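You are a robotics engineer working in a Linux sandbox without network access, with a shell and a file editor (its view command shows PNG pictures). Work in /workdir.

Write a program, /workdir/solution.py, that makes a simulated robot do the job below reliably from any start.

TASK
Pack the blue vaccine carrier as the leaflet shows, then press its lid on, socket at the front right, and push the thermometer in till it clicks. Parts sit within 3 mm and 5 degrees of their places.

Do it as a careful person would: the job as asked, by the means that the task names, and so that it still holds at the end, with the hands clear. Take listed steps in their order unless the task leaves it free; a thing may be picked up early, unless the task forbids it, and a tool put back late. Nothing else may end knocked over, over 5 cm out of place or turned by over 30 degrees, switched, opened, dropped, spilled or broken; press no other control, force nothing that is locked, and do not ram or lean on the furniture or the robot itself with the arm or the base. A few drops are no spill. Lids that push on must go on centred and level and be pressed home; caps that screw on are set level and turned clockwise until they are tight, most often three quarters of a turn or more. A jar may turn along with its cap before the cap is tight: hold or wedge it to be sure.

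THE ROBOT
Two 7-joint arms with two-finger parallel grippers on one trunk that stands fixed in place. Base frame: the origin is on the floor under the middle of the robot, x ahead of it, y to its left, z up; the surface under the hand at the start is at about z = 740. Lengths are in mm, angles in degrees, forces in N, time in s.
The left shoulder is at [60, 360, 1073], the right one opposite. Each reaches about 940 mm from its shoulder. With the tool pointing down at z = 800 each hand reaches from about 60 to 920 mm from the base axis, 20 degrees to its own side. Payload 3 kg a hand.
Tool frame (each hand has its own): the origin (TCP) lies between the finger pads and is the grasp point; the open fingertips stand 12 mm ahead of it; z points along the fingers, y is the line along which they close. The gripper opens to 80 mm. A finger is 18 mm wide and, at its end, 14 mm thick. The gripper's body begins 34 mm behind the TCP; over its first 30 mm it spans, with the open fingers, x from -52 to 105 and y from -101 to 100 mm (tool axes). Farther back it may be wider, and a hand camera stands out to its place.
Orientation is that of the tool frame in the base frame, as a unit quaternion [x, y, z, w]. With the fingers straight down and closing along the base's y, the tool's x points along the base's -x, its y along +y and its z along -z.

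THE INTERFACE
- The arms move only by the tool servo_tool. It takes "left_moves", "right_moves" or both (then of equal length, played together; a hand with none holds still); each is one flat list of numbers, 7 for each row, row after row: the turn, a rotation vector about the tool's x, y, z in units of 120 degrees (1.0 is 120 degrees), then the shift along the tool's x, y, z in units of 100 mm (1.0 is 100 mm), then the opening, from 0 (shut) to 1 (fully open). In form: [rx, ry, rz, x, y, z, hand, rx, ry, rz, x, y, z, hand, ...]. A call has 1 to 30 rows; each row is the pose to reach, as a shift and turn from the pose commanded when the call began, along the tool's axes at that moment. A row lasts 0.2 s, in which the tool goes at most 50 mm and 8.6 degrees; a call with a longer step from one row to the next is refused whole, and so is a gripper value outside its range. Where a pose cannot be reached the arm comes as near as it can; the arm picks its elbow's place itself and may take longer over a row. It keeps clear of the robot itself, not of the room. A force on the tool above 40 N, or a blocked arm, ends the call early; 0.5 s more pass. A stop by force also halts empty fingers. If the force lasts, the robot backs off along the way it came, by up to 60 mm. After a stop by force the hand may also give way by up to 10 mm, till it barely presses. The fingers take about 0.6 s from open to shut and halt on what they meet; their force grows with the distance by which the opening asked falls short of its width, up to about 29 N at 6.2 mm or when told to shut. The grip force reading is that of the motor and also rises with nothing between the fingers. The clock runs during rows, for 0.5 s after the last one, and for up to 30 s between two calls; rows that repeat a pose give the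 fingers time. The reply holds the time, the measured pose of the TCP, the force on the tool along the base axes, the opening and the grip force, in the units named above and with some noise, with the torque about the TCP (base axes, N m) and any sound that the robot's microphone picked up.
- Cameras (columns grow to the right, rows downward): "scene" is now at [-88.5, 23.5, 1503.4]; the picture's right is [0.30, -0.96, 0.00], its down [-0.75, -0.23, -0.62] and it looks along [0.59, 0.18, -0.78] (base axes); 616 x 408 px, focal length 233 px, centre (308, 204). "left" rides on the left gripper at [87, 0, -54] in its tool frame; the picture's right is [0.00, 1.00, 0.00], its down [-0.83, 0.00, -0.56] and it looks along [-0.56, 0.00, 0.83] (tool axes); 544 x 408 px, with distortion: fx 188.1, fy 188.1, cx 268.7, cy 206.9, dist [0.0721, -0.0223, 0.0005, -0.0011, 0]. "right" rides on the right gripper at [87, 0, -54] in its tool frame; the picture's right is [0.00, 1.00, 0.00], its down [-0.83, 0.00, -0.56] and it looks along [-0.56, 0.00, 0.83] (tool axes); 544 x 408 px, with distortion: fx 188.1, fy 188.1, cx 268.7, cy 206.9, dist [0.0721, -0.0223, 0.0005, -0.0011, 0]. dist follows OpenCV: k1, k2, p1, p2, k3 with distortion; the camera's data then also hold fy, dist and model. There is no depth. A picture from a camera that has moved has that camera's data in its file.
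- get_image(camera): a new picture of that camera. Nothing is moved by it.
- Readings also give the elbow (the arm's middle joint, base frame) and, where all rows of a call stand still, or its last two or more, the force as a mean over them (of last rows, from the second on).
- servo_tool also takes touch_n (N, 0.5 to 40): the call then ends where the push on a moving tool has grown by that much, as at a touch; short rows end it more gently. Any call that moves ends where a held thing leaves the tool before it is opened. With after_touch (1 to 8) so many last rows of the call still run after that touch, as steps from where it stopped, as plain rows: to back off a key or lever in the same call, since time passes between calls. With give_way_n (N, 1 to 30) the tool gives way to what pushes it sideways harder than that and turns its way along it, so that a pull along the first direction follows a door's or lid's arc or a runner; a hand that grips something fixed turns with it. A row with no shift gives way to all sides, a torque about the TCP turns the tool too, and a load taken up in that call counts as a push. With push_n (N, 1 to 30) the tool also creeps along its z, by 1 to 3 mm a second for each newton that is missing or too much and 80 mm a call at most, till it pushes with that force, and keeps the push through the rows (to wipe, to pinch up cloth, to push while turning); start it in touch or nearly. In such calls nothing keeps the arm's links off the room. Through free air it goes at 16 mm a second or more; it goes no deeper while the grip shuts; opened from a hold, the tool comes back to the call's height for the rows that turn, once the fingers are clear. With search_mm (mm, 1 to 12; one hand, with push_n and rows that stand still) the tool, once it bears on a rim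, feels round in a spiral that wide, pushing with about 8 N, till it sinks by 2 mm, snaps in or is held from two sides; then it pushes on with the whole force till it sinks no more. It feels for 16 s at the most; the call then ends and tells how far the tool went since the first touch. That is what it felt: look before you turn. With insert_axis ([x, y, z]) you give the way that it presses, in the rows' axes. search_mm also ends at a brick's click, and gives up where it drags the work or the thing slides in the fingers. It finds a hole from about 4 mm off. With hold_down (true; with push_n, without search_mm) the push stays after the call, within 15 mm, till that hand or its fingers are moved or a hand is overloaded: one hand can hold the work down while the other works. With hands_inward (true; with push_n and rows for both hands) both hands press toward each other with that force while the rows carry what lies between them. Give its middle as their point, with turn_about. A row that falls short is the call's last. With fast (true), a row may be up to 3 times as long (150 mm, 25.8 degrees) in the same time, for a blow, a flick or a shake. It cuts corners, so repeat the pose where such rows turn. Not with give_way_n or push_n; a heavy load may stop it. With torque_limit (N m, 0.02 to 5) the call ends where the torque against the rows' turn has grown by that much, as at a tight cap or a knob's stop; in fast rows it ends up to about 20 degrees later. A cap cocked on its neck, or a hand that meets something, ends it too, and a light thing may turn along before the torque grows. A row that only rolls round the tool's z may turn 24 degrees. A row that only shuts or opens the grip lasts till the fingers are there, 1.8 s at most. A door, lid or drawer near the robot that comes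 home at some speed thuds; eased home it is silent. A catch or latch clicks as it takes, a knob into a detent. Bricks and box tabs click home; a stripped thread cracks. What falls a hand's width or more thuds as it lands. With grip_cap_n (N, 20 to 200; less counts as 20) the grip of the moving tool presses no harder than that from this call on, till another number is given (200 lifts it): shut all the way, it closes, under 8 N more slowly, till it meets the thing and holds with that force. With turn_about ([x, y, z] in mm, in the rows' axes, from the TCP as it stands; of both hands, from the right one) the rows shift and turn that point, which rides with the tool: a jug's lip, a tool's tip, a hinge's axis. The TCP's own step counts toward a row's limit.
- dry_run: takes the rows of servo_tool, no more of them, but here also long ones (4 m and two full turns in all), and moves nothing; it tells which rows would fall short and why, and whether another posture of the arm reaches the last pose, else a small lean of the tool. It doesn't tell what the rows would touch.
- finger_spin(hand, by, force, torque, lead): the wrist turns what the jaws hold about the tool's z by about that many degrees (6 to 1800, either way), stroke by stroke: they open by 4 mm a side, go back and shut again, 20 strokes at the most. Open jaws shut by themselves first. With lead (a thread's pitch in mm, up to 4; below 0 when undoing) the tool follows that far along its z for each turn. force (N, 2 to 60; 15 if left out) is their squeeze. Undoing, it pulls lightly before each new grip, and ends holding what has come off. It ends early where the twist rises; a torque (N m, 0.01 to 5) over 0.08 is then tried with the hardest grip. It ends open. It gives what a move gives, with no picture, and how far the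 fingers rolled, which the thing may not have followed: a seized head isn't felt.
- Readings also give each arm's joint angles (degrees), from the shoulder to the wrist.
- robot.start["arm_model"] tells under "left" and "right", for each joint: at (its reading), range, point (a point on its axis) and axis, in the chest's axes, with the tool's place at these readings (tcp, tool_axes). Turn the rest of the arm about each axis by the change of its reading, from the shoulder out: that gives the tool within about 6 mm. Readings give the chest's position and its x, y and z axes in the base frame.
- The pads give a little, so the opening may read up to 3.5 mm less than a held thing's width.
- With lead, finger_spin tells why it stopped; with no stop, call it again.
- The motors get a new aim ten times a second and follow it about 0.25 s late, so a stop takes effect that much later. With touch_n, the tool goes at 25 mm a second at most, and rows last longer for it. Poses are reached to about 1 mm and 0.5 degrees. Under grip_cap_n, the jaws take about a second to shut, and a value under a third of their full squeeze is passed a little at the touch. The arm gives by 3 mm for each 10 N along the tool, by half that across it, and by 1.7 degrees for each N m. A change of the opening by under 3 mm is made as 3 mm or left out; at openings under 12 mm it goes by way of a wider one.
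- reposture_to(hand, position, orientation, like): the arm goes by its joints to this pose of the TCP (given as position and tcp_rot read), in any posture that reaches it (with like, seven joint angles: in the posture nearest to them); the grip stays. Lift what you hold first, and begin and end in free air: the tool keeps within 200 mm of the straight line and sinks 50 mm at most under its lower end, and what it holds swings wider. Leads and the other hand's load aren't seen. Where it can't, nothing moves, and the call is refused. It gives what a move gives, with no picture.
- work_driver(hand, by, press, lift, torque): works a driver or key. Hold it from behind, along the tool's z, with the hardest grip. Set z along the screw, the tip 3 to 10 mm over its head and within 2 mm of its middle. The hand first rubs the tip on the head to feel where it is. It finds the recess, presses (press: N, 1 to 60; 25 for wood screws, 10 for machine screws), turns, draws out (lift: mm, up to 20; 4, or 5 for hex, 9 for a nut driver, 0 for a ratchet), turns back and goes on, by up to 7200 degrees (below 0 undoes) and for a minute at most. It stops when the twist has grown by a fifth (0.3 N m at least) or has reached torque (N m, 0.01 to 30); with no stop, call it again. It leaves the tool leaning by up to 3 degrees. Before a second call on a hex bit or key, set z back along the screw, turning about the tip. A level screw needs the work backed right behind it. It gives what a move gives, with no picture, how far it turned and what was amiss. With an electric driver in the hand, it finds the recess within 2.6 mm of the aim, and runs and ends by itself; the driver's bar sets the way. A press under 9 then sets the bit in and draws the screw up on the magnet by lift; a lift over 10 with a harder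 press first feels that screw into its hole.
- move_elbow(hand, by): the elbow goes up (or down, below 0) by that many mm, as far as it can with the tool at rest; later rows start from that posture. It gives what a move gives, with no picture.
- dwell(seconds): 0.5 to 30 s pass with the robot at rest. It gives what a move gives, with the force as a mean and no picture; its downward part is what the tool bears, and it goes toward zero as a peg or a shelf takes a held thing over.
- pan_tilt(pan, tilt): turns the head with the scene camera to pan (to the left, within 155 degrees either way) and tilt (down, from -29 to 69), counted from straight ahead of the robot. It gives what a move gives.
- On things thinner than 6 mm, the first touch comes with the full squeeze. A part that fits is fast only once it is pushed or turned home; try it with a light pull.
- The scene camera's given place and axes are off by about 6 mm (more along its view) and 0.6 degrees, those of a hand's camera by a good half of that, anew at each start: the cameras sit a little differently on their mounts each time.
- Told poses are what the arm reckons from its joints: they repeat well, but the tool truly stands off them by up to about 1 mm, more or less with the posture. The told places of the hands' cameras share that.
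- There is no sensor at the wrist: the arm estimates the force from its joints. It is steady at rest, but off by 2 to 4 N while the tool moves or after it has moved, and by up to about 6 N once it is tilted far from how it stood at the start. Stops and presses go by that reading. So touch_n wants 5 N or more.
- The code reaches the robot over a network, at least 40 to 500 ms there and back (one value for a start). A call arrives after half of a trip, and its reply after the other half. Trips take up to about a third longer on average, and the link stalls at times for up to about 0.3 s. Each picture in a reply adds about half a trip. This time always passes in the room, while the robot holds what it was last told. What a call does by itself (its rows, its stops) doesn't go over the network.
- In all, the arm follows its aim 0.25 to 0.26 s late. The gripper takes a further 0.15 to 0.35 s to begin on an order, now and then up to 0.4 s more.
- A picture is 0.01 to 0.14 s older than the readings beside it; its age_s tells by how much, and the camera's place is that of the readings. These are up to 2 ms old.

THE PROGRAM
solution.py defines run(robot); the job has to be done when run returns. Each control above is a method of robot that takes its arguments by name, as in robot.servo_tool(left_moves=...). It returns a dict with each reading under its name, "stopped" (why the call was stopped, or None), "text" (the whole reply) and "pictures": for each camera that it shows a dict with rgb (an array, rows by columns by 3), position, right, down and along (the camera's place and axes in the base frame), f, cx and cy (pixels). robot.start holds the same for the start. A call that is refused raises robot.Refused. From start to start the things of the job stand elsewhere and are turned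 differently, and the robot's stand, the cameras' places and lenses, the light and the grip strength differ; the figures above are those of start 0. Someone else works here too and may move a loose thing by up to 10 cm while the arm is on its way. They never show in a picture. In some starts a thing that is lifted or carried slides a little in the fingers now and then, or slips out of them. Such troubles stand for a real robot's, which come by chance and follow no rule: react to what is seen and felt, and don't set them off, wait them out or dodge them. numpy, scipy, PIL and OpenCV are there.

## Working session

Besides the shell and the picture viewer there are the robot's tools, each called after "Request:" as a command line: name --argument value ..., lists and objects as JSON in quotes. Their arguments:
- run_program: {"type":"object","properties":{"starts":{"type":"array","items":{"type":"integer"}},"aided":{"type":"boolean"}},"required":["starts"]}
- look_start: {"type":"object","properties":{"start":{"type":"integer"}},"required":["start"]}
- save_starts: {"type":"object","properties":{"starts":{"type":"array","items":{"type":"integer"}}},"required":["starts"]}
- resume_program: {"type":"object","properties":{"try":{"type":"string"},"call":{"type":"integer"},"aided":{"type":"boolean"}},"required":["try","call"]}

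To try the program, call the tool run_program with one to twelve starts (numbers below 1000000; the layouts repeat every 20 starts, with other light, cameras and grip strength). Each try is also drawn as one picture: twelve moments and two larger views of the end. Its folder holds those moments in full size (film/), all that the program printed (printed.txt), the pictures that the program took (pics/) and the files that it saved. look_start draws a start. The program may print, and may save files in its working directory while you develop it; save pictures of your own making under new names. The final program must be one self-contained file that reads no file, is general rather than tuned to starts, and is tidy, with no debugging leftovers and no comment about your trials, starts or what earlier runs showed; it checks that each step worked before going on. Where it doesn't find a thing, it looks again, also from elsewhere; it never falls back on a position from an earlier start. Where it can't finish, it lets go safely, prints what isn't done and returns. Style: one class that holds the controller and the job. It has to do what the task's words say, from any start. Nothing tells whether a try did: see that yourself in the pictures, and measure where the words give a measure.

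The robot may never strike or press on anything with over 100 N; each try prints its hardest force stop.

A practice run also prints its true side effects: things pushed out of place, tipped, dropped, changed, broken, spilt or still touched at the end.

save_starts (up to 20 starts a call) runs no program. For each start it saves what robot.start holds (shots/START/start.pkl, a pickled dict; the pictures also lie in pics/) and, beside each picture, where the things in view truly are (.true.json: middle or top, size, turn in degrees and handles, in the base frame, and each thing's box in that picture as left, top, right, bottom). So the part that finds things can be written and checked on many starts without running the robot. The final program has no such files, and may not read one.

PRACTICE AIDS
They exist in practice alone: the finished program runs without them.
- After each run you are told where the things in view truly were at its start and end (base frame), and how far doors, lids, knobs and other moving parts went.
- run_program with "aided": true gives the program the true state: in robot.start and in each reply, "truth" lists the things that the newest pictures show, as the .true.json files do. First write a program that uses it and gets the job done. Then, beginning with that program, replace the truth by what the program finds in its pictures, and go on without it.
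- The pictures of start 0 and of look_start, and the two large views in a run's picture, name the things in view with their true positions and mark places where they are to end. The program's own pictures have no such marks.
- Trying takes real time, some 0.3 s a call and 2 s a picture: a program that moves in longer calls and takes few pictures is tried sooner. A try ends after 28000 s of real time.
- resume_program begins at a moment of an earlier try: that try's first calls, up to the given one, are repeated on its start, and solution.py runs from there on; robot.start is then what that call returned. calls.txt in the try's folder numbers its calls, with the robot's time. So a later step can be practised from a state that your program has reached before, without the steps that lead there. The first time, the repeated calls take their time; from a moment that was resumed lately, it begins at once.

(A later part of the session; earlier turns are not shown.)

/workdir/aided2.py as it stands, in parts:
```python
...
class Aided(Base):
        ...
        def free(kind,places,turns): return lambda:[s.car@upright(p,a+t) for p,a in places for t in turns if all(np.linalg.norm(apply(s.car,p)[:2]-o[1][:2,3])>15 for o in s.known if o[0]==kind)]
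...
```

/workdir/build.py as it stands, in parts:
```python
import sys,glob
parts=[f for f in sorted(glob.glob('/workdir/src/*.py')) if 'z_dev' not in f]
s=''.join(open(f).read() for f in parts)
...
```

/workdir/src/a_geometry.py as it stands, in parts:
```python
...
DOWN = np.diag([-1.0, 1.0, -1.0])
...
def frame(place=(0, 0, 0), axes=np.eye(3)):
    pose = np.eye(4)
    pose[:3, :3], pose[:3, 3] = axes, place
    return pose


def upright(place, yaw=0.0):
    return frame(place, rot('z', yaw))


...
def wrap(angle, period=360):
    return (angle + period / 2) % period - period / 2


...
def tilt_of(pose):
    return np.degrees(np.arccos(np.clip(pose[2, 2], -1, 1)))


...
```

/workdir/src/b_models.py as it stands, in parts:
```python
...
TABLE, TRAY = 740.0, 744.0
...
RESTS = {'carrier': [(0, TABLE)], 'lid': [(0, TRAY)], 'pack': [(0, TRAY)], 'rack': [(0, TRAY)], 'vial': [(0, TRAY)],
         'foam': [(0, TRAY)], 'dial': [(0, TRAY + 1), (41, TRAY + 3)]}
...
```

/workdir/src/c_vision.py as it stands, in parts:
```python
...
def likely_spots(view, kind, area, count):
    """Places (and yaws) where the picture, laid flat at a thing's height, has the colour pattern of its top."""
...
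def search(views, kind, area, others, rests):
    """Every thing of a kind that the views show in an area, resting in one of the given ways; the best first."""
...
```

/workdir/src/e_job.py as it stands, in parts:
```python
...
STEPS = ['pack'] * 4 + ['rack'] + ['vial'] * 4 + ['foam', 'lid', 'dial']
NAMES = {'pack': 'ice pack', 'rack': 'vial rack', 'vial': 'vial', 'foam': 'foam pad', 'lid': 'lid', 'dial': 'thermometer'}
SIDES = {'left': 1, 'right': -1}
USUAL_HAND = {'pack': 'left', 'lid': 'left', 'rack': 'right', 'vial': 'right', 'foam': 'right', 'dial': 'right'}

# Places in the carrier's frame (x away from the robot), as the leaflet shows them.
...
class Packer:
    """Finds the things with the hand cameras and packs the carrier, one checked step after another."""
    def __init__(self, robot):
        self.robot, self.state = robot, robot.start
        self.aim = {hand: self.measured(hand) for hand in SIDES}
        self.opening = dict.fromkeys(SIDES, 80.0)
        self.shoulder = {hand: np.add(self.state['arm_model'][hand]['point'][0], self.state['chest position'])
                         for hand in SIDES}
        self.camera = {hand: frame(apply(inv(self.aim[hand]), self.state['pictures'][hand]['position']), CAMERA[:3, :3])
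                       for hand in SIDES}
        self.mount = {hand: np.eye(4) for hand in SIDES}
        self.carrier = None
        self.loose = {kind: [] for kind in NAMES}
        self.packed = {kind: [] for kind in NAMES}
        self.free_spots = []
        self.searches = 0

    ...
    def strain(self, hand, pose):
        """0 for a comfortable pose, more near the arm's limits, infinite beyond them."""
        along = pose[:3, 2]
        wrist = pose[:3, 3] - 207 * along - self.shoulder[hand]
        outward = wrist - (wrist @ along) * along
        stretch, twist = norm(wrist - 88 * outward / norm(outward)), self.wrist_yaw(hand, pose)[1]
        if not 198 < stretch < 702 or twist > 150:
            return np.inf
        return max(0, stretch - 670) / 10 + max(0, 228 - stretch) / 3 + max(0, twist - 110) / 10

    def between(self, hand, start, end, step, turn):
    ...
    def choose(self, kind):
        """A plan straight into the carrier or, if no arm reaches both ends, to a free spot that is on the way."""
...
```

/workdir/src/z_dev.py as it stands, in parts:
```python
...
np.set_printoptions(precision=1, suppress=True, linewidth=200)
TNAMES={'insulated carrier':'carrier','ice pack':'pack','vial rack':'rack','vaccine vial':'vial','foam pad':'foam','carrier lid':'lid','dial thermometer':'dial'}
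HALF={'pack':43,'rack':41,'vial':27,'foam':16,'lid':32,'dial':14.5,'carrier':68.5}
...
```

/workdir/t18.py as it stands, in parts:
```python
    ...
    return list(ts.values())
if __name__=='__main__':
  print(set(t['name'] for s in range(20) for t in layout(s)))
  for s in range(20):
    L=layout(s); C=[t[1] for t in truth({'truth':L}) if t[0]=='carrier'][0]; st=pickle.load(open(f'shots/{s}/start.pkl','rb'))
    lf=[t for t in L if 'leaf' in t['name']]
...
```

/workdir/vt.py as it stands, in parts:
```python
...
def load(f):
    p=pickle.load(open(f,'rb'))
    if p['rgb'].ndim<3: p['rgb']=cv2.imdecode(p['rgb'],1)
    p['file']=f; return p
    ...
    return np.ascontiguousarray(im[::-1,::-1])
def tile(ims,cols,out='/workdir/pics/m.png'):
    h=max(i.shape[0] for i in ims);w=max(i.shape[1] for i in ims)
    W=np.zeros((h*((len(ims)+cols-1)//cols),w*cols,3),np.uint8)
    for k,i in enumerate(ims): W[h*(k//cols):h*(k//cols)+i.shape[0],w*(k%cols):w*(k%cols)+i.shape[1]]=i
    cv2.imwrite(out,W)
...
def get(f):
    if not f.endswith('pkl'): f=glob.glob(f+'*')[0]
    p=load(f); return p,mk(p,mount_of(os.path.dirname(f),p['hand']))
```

View /workdir/runs/010_start8/film.png

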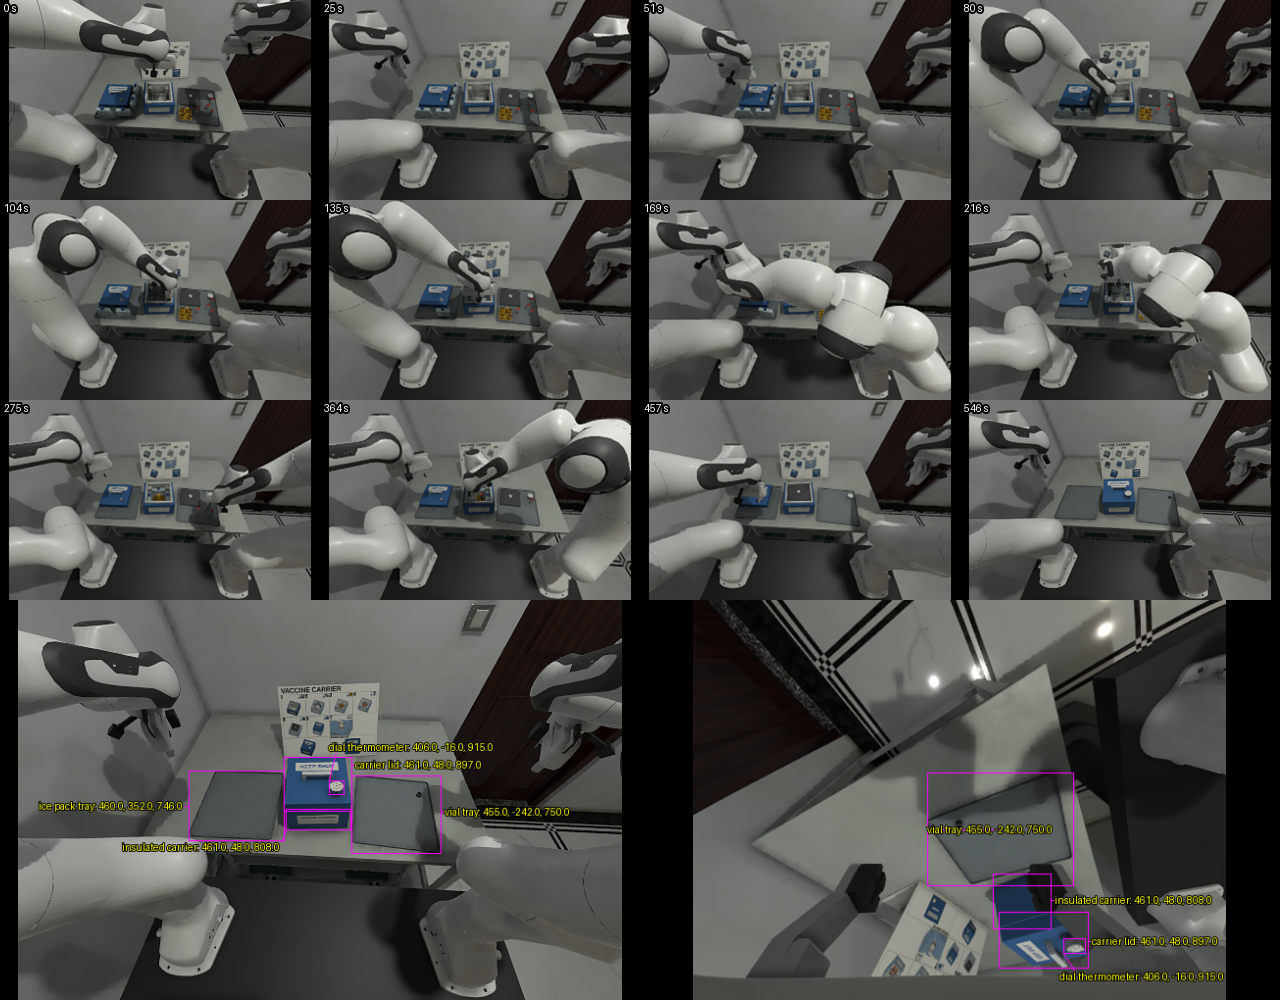

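```bash
cd /workdir && ls shots | head -30; ls shots/8 shots/8/pics; python3 - <<'EOF'
import cv2,numpy as np,pickle,json,glob
ims=[]
for s in range(20):
    st=pickle.load(open(f'shots/{s}/start.pkl','rb')); p=st['pictures']['scene']
    xs,ys=np.meshgrid(np.arange(1300,0,-5.),np.arange(1200,-800,-5.),indexing='ij')
    P=np.dstack([xs,ys,xs*0+740])-p['position']; R=np.array([p['right'],p['down'],p['along']]).T; c=P@R
    u=(c[...,:2]/np.maximum(c[...,2:],1)*p['f']+[p['cx'],p['cy']]).astype(np.float32)
    im=cv2.remap(p['rgb'][:,:,::-1].copy(),u,None,cv2.INTER_LINEAR); im=(255*(im/np.percentile(im,99)).clip(0,1)**0.7).astype(np.uint8).copy()
    for y in (800,600,400): cv2.line(im,(int((1200-y)/5),0),(int((1200-y)/5),8),(0,0,255),2); cv2.line(im,(int((1200-y)/5),250),(int((1200-y)/5),260),(0,0,255),2)
    cv2.putText(im,str(s),(5,20),0,0.7,(0,255,255),2); ims.append(im)
W=np.vstack([np.hstack(ims[i:i+4]) for i in range(0,20,4)]); cv2.imwrite('pics/m.png',W); print(W.shape)
EOF
```

```text
0
1
10
11
12
13
14
15
16
17
18
19
2
3
4
5
6
7
8
9
shots/8:
pics
start.pkl

shots/8/pics:
000_left.json
000_left.png
000_left.true.json
000_right.json
000_right.png
000_right.true.json
000_scene.json
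000_scene.png
000_scene.true.json
(1300, 1600, 3)
```

View /workdir/pics/m.png

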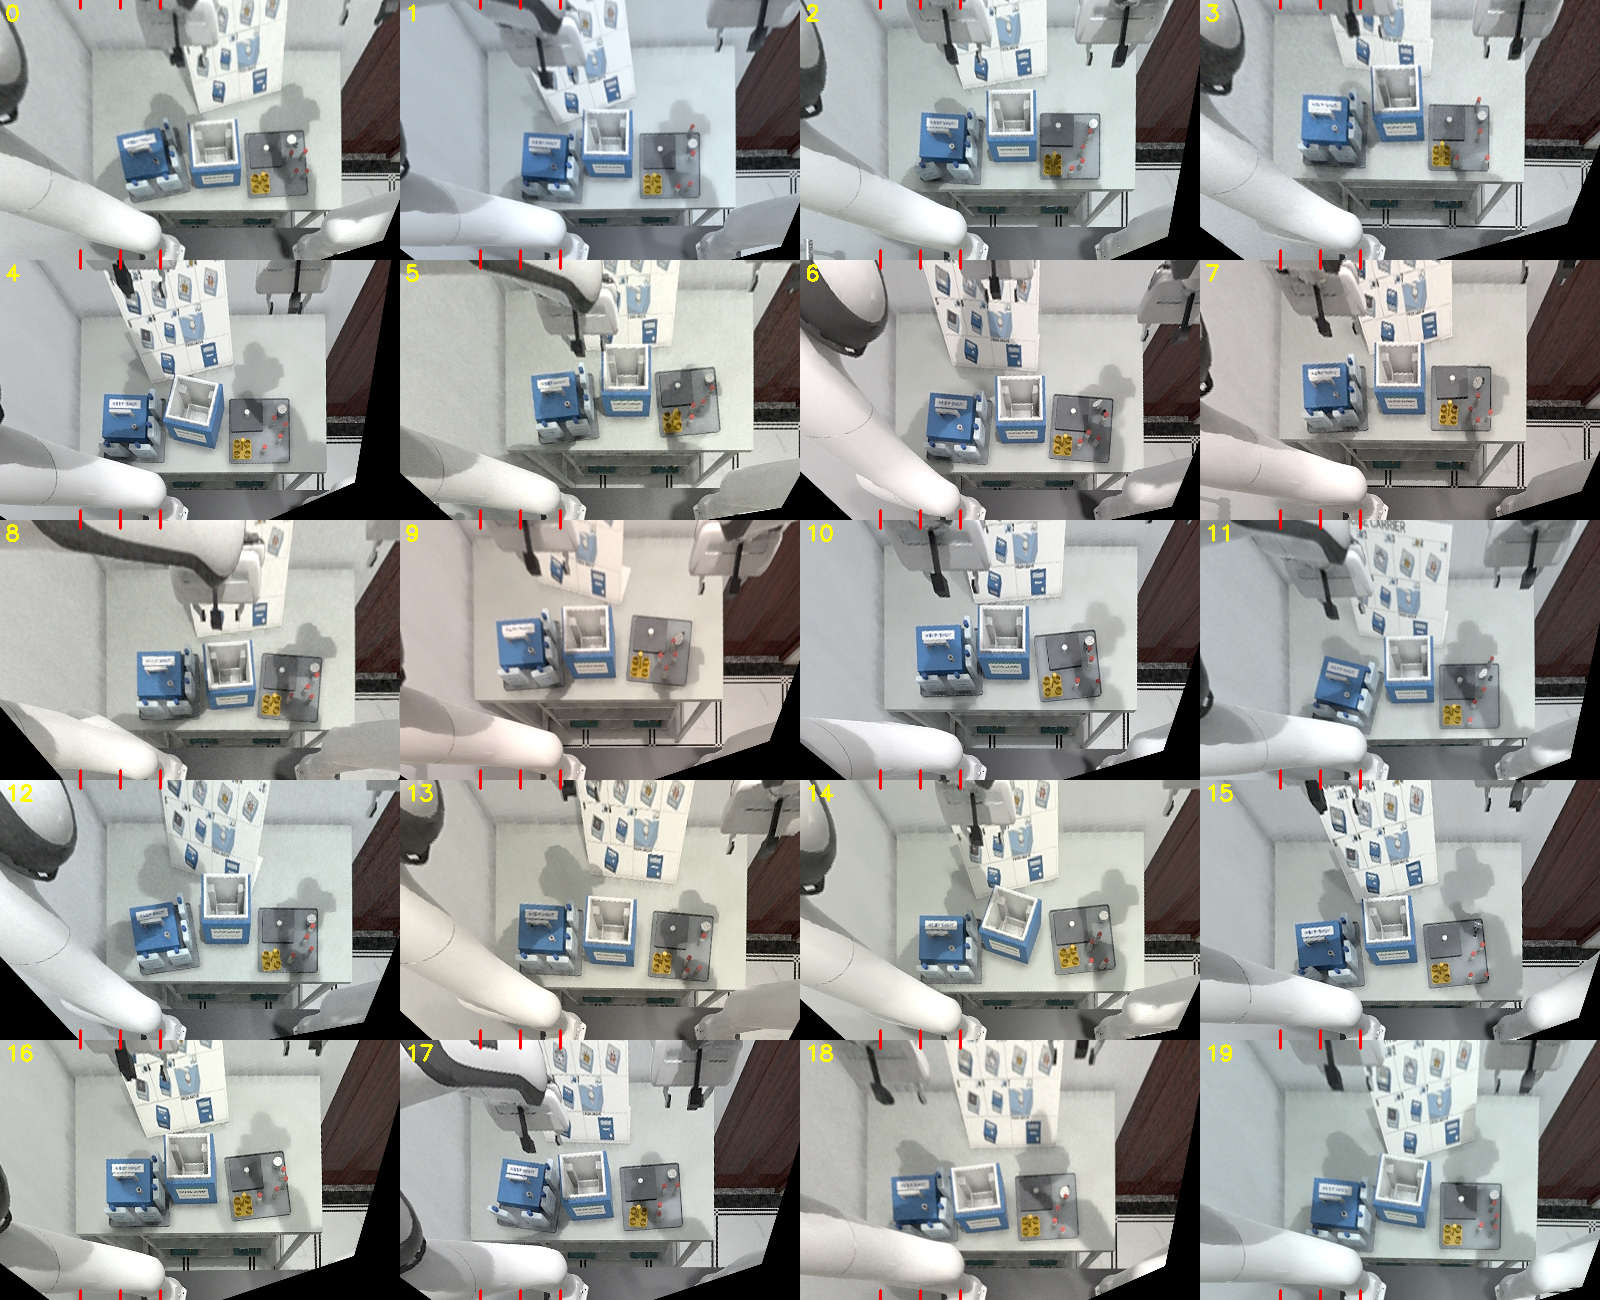

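```bash
cd /workdir
cat t18.py | head -30; cat > plan_test.py <<'EOF'
import sys,pickle,json,glob
src=''.join(open(f).read() for f in sorted(glob.glob('/workdir/src/*.py')) if 'z_dev' not in f); exec(src)
np.set_printoptions(precision=0,suppress=True,linewidth=200)
TN={'insulated carrier':'carrier','ice pack':'pack','vial rack':'rack','vaccine vial':'vial','foam pad':'foam','carrier lid':'lid','dial thermometer':'dial'}
class Fake:
    def __init__(s,st): s.start=st
def world(s):
    st=pickle.load(open(f'shots/{s}/start.pkl','rb')); P=Packer(Fake(st)); P.reachable=lambda *a:True; P.make_way_for=lambda h:None
    seen=[]
    for cam in ('scene','left','right'):
        j=json.load(open(f'shots/{s}/pics/000_{cam}.true.json')); j=j if isinstance(j,list) else j.get('things',j)
        for t in j:
            k=TN.get(t['name'])
            if k and not any(n==k and norm(np.subtract(c,t['centre']))<3 for n,c in seen):
                seen.append((k,t['centre'])); c=t['centre']
                if k=='carrier': P.carrier=upright((c[0],c[1],TABLE),wrap(t['yaw'],90))
                else: P.loose[k].append(upright((c[0],c[1],TRAY),t['yaw']+90))
    return P
if __name__=='__main__':
  for s in map(int,sys.argv[1:]):
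    P=world(s); out=[]
    for k in STEPS:
        for _ in range(3):
            if not P.loose[k]: out.append(k+'?'); break
            p=P.choose(k)
            if p is None: out.append(k+' NONE'); break
            P.loose[k]=[o for o in P.loose[k] if o is not p.pose]
            pick=p.pose@inv(p.held); put=p.goal@inv(p.held); other=P.shoulder['left' if p.hand=='right' else 'right']
            d=min(norm((x[:3,3]-other)[:2]) for x in (pick,put))
            out.append(f"{k[0]}{p.hand[0].upper()}{p.cost:.1f}"+(f"/t{tilt_of(pick@frame(axes=DOWN)):.0f}" if tilt_of(pick@frame(axes=DOWN))>1 else '')+(f"/d{p.drop:.0f}" if p.drop>1 and k!='vial' else '')+(f"/X{d:.0f}" if d<400 else '')+('' if p.place is not None else '>relay'))
            if p.place is None: P.loose[k].append(p.goal); continue
            P.packed[k].append(p.place)
            if k in('rack','foam'): P.free_spots.append(p.pose[:2,3])
            break
    print(s,' '.join(out),flush=True)
EOF
(python3 plan_test.py 0 1 2 3 4 5 6 7 8 9 > o1.txt 2>&1 &  python3 plan_test.py 10 11 12 13 14 15 16 17 18 19 > o2.txt 2>&1; wait); cat o1.txt o2.txt
```

```text
from vt import *
import json
def layout(s):
    ts={}
    for f in glob.glob(f'shots/{s}/pics/*.true.json'):
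        j=json.load(open(f))
        for t in (j if isinstance(j,list) else j.get('things',[])):
            if 'centre' in t: ts[t['name'],tuple(t['centre'])]=t
    return list(ts.values())
if __name__=='__main__':
  print(set(t['name'] for s in range(20) for t in layout(s)))
  for s in range(20):
    L=layout(s); C=[t[1] for t in truth({'truth':L}) if t[0]=='carrier'][0]; st=pickle.load(open(f'shots/{s}/start.pkl','rb'))
    lf=[t for t in L if 'leaf' in t['name']]
    o=''
    for t in lf:
        T=upright(t['centre'],t['yaw']); hx,hy=np.array(t['size'][:2])/2; o=f"{t['size']} front {apply(inv(C)@T,[[-hx,-hy,0],[hx,-hy,0]])[:,:2].round().tolist()}"
    print(s,C[:2,3],o,np.round(st['left_position']),np.round(st['right_position']))
0 pL0.9 pL0.9 pL1.3/t6/d3 pR3.3/X306 rR0.8/d2 vR5.5 vR5.5 vR6.2 vR7.1 fR0.1 lL0.8 dR0.1
1 pL0.2 pL0.9 pL0.9 pL3.6/t18/d8 rR0.7/d2 vR5.4 vR5.4 vR6.2 vR8.4 fR0.1 lL0.8 dR0.0
2 pL0.2 pL0.3 pL0.9 pL0.9 rR0.8/d2 vR5.4 vR5.9 vR6.1 vR6.9 fR0.8 lL0.8 dR0.0
3 pL0.2 pL0.2 pL0.9 pL0.9 rL3.7/d2 vL8.4 vL8.4 vL9.9 vR0.0>relay vL10.7 fL3.1 lL0.8 dR0.9/t10
4 pL0.3 pL1.1 pL1.1 pL1.4/t6/d3 rR0.8/d2 vR5.4 vR5.5 vR6.1 vR6.8 fR0.2 lL0.9 dR0.0
5 pL0.2 pL0.2 pL0.9 pL0.9 rR0.7/d3 vR5.4 vR5.5 vR6.1 vR7.1 fR0.1 lL0.8 dR0.1
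6 pL1.0 pL1.0 pL1.3/t6/d3 pR4.1/X271 rR0.8/d3 vR5.4 vR5.4 vR6.2 vR6.9 fR0.1 lL0.8 dR0.1
7 pL0.2 pL0.2 pL0.9 pL0.9 rL3.7/d2 vR7.3 vL8.4 vL8.4 vL10.9 fR1.9/t15 lL0.8 dR0.0
8 pL0.9 pL0.9 pL2.4/t12/d5 pR3.3/X289 rR1.0/d2 vR5.4 vR5.4 vR6.2 vR7.1 fR0.2 lL0.8 dR0.1
9 pL0.2 pL0.4 pL0.9 pL0.9 rL3.7/d2 vR7.7 vL8.4 vL8.5 vL11.1 fR2.3/t15 lL0.8 dR0.1
10 pL0.2 pL0.2 pL0.9 pL0.9 rR0.9/d2 vR5.4 vR6.2 vR7.0 vR0.0>relay vL8.4 fR0.8/t8 lL0.8 dR0.1
11 pL0.3 pL1.1 pL3.9/t15/d7 pL5.2/t24/d11 rR0.6/d2 vR5.4 vR5.4 vR6.2 vL9.1/X307 fR0.1 lL1.0 dR0.0
12 pL0.3 pL0.3 pL0.9 pL0.9 rR0.7/d2 vR5.4 vR5.5 vR6.2 vR7.1 fR0.1 lL0.8 dR0.0
13 pL0.2 pL0.9 pL0.9 pL2.3/t12/d5 rR0.7/d2 vR5.4 vR5.4 vL9.2/X293 vL10.0/X281 fR0.0 lL0.8 dR0.0
14 pL1.1 pL1.1 pL1.4/t6/d3 pR7.0/X266 rR1.1/d2 vR5.4 vR5.5 vR6.0 vR7.0 fR0.4 lL1.0 dR0.1
15 pL0.6 pL0.9 pL0.9 pL6.9/t18/d8 rR0.7/d2 vR5.5 vR5.6 vR6.2 vL9.1/X280 fR0.1 lL0.7 dR0.0
16 pL0.1 pL0.1 pL0.9 pL0.9 rR3.4/t8/d6 vR6.9 vL8.4 vL10.3 vR0.0>relay vL11.0 fR1.5/t15 lL0.8 dR0.1
17 pL0.3 pL0.5 pL1.0 pL1.0 rR1.5/d3 vR5.7 vR6.9 vR7.0 vL8.5 fR0.8/t8 lL0.9 dR0.0
18 pL0.2 pL0.9 pL1.0 pL4.6/t6/d3 rR0.8/d2/X398 vR5.5 vR6.2/X365 vR7.0/X384 vR8.0 fR0.1/X398 lL0.8 dR0.1/X370
19 pL1.0 pL2.4/t12/d5 pR6.4/X297 pL10.1/t30/d15 rR0.7/d2 vR5.4 vR5.5 vR6.1 vL9.3/X294 fR0.1 lL0.8 dR0.1
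```

```bash
cd /workdir && python3 - <<'EOF'
s=open('src/e_job.py').read()
s=s.replace("""        return max(0, stretch - 670) / 10 + max(0, 228 - stretch) / 3 + max(0, twist - 110) / 10
""","""        crossing = max(0, 350 - norm((pose[:3, 3] - self.shoulder[OTHER[hand]])[:2]))
        return (max(0, stretch - 670) + 3 * max(0, 228 - stretch) + max(0, twist - 110) + crossing) / 10
""").replace("SIDES = {'left': 1, 'right': -1}\n","SIDES = {'left': 1, 'right': -1}\nOTHER = {'left': 'right', 'right': 'left'}\n")
open('src/e_job.py','w').write(s)
EOF
(python3 plan_test.py 0 6 8 11 13 > o1.txt 2>&1 &  python3 plan_test.py 14 15 18 19 > o2.txt 2>&1; wait); cat o1.txt o2.txt; grep -v settle runs/010_start10/log.txt | awk -F'[][]' '$2>480 && $2<560' | cut -c1-160; grep search runs/010_start10/log.txt | head -4 | cut -c1-250
```

```text
0 pL0.9 pL0.9 pL1.3/t6/d3 pL3.1 rR0.8/d2 vR5.5 vR5.5 vR6.2 vR7.1 fR0.1 lL0.8 dR0.1
6 pL1.0 pL1.0 pL1.3/t6/d3 pL5.0/t12/d5 rR0.8/d3 vR5.4 vR5.4 vR6.2 vR6.9 fR0.1 lL0.8 dR0.1
8 pL0.9 pL0.9 pL2.4/t12/d5 pL5.0/t12/d5 rR1.0/d2 vR5.4 vR5.4 vR6.2 vR7.1 fR0.2 lL0.8 dR0.1
11 pL0.3 pL1.1 pL3.9/t15/d7 pL5.2/t24/d11 rR0.6/d2 vR5.4 vR5.4 vR6.2 vR9.5 fR0.1 lL1.0 dR0.0
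13 pL0.2 pL0.9 pL0.9 pL2.3/t12/d5 rR0.7/d2 vR5.4 vR5.4 vR12.9 vL16.1/X281 fR0.0 lL0.8 dR0.0
14 pL1.1 pL1.1 pL1.4/t6/d3 pL7.9/t12/d5 rR1.1/d2 vR5.4 vR5.5 vR6.0 vR7.0 fR0.4 lL1.0 dR0.1
15 pL0.6 pL0.9 pL0.9 pL6.9/t18/d8 rR0.7/d2 vR5.5 vR5.6 vR6.2 vL16.1/X280 fR0.1 lL0.7 dR0.0
18 pL0.2 pL0.9 pL1.0 pL4.6/t6/d3 rR0.8/d2/X398 vR5.5 vR6.2/X365 vR7.0/X384 vR8.0 fR0.1/X398 lL0.8 dR0.1/X370
19 pL1.0 pL2.4/t12/d5 pL6.5 pL10.1/t30/d15 rR0.7/d2 vR5.4 vR5.5 vR6.1 vR13.4 fR0.1 lL0.8 dR0.1
[481] p62 close foam 0.62 err[-1.8  0.6  0. ] yaw 0.0 tilt 0/0 [ 0.1  0.2 -0.2]
[483] p62 gripped 16.8
[489] p63 held foam 0.36 err[-1.8 -0.4 -0.4] yaw -1.0 tilt 0/0 [ 0.2  0.  -0.2] [ 0.   0.1 -0. ]
[489] p63 follow carrier 0.69 [-0.9  0.  -0. ]
[503] p63 lowered 8.72 stopped in row 11 (right hand): the force on the tool change
[506] p64 held foam 0.28 err[-1.3  0.5  1.1] yaw -1.8 tilt 1/7 [-0.6  0.  -1.1] [-0.   0.4 -0. ]
[506] p64 follow carrier 0.69 [-0.1  0.1  0.1]
[519] p64 lowered 12.18 stopped in row 9 (right hand): the force on the tool changed
[522] p65 held foam 0.12 err[-2.   0.2  1. ] yaw 0.0 tilt 0/11 [0. 0. 0.] [-0.  0.  0.]
[522] p65 follow carrier 0.68 [-0.   0.2 -0.1]
[532] p65 lowered 12.44 stopped in row 9 (right hand): the force on the tool changed
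[538] p66 held foam 0.14 err[-1.7 -0.1  0.5] yaw -0.1 tilt 0/11 [0. 0. 0.] [-0.  0.  0.]
[552] p66 lowered 0.76 None
[552] p66 let go True None
[59] p13 search lid [(([618., 477.]), 0, 0.71), (([616., 526.]), 0, 0.35), (([620., 438.]), 0, 0.35)]
[59] p13 search pack [(([679., 330.]), 0, 0.81), (([449., 510.]), 0, 0.73), (([455., 370.]), 0, 0.72), (([651., 394.]), 0, 0.27), (([625., 491.]), 0, 0.25), (([644., 561.]), 0, 0.25)]
[68] p15 search pack [(([678., 331.]), 0, 0.76), (([449., 510.]), 0, 0.73), (([454., 370.]), 0, 0.71), (([633., 425.]), 0, 0.44), (([631., 458.]), 0, 0.38), (([630., 509.]), 0, 0.35)]
[203] p30 search pack [(([551., 326.]), 0, 0.77), (([659., 403.]), 0, 0.33), (([654., 549.]), 0, 0.29)]
```

```bash
cd /workdir && cat > t37.py <<'EOF'
from vt import *
ps=[get(f'runs/010_start10/p0{n}') for n in (12,13,14,15)]
for p,v in ps:
    print(v.eye[:3,3].round(), [(s[:2].round().tolist()) for s,y in likely_spots(v,'pack',(200,900,150,800),12)])
vs=[v for p,v in ps[:2]]; C=ps[0][0]['carrier']
print([(T[:2,3].round(),round(q,2)) for T,q in search(vs,'pack',(200,900,150,800),[('carrier',C)],RESTS['pack'])][:6])
print(C[:2,3])
EOF
python3 t37.py; python3 show.py 010_start10 12 13 raw
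```

```text
[ 387.  434. 1055.] [[672.0, 332.0], [450.0, 508.0], [648.0, 400.0], [650.0, 432.0], [648.0, 510.0], [455.0, 372.0], [622.0, 398.0], [645.0, 538.0], [492.0, 540.0], [535.0, 392.0], [595.0, 418.0], [495.0, 390.0]]
[ 517.  514. 1056.] [[450.0, 510.0], [675.0, 335.0], [670.0, 528.0], [675.0, 450.0], [672.0, 482.0], [668.0, 560.0], [640.0, 560.0], [458.0, 375.0], [645.0, 412.0], [520.0, 558.0], [622.0, 492.0], [622.0, 462.0]]
[ 316.  564. 1055.] [[448.0, 510.0], [635.0, 425.0], [452.0, 375.0], [628.0, 570.0], [635.0, 462.0], [605.0, 570.0], [632.0, 535.0], [635.0, 512.0], [578.0, 542.0], [612.0, 422.0], [455.0, 240.0], [475.0, 565.0]]
[ 576.  394. 1055.] [[675.0, 332.0], [630.0, 455.0], [652.0, 538.0], [685.0, 425.0], [850.0, 255.0], [682.0, 502.0], [682.0, 390.0], [682.0, 465.0], [658.0, 390.0], [678.0, 538.0], [532.0, 532.0], [630.0, 495.0]]
[(array([679., 330.]), 0.81), (array([449., 510.]), 0.74), (array([455., 370.]), 0.72), (array([651., 398.]), 0.24), (array([600., 418.]), 0.22), (array([663., 530.]), 0.22)]
[599.83 160.54]
```

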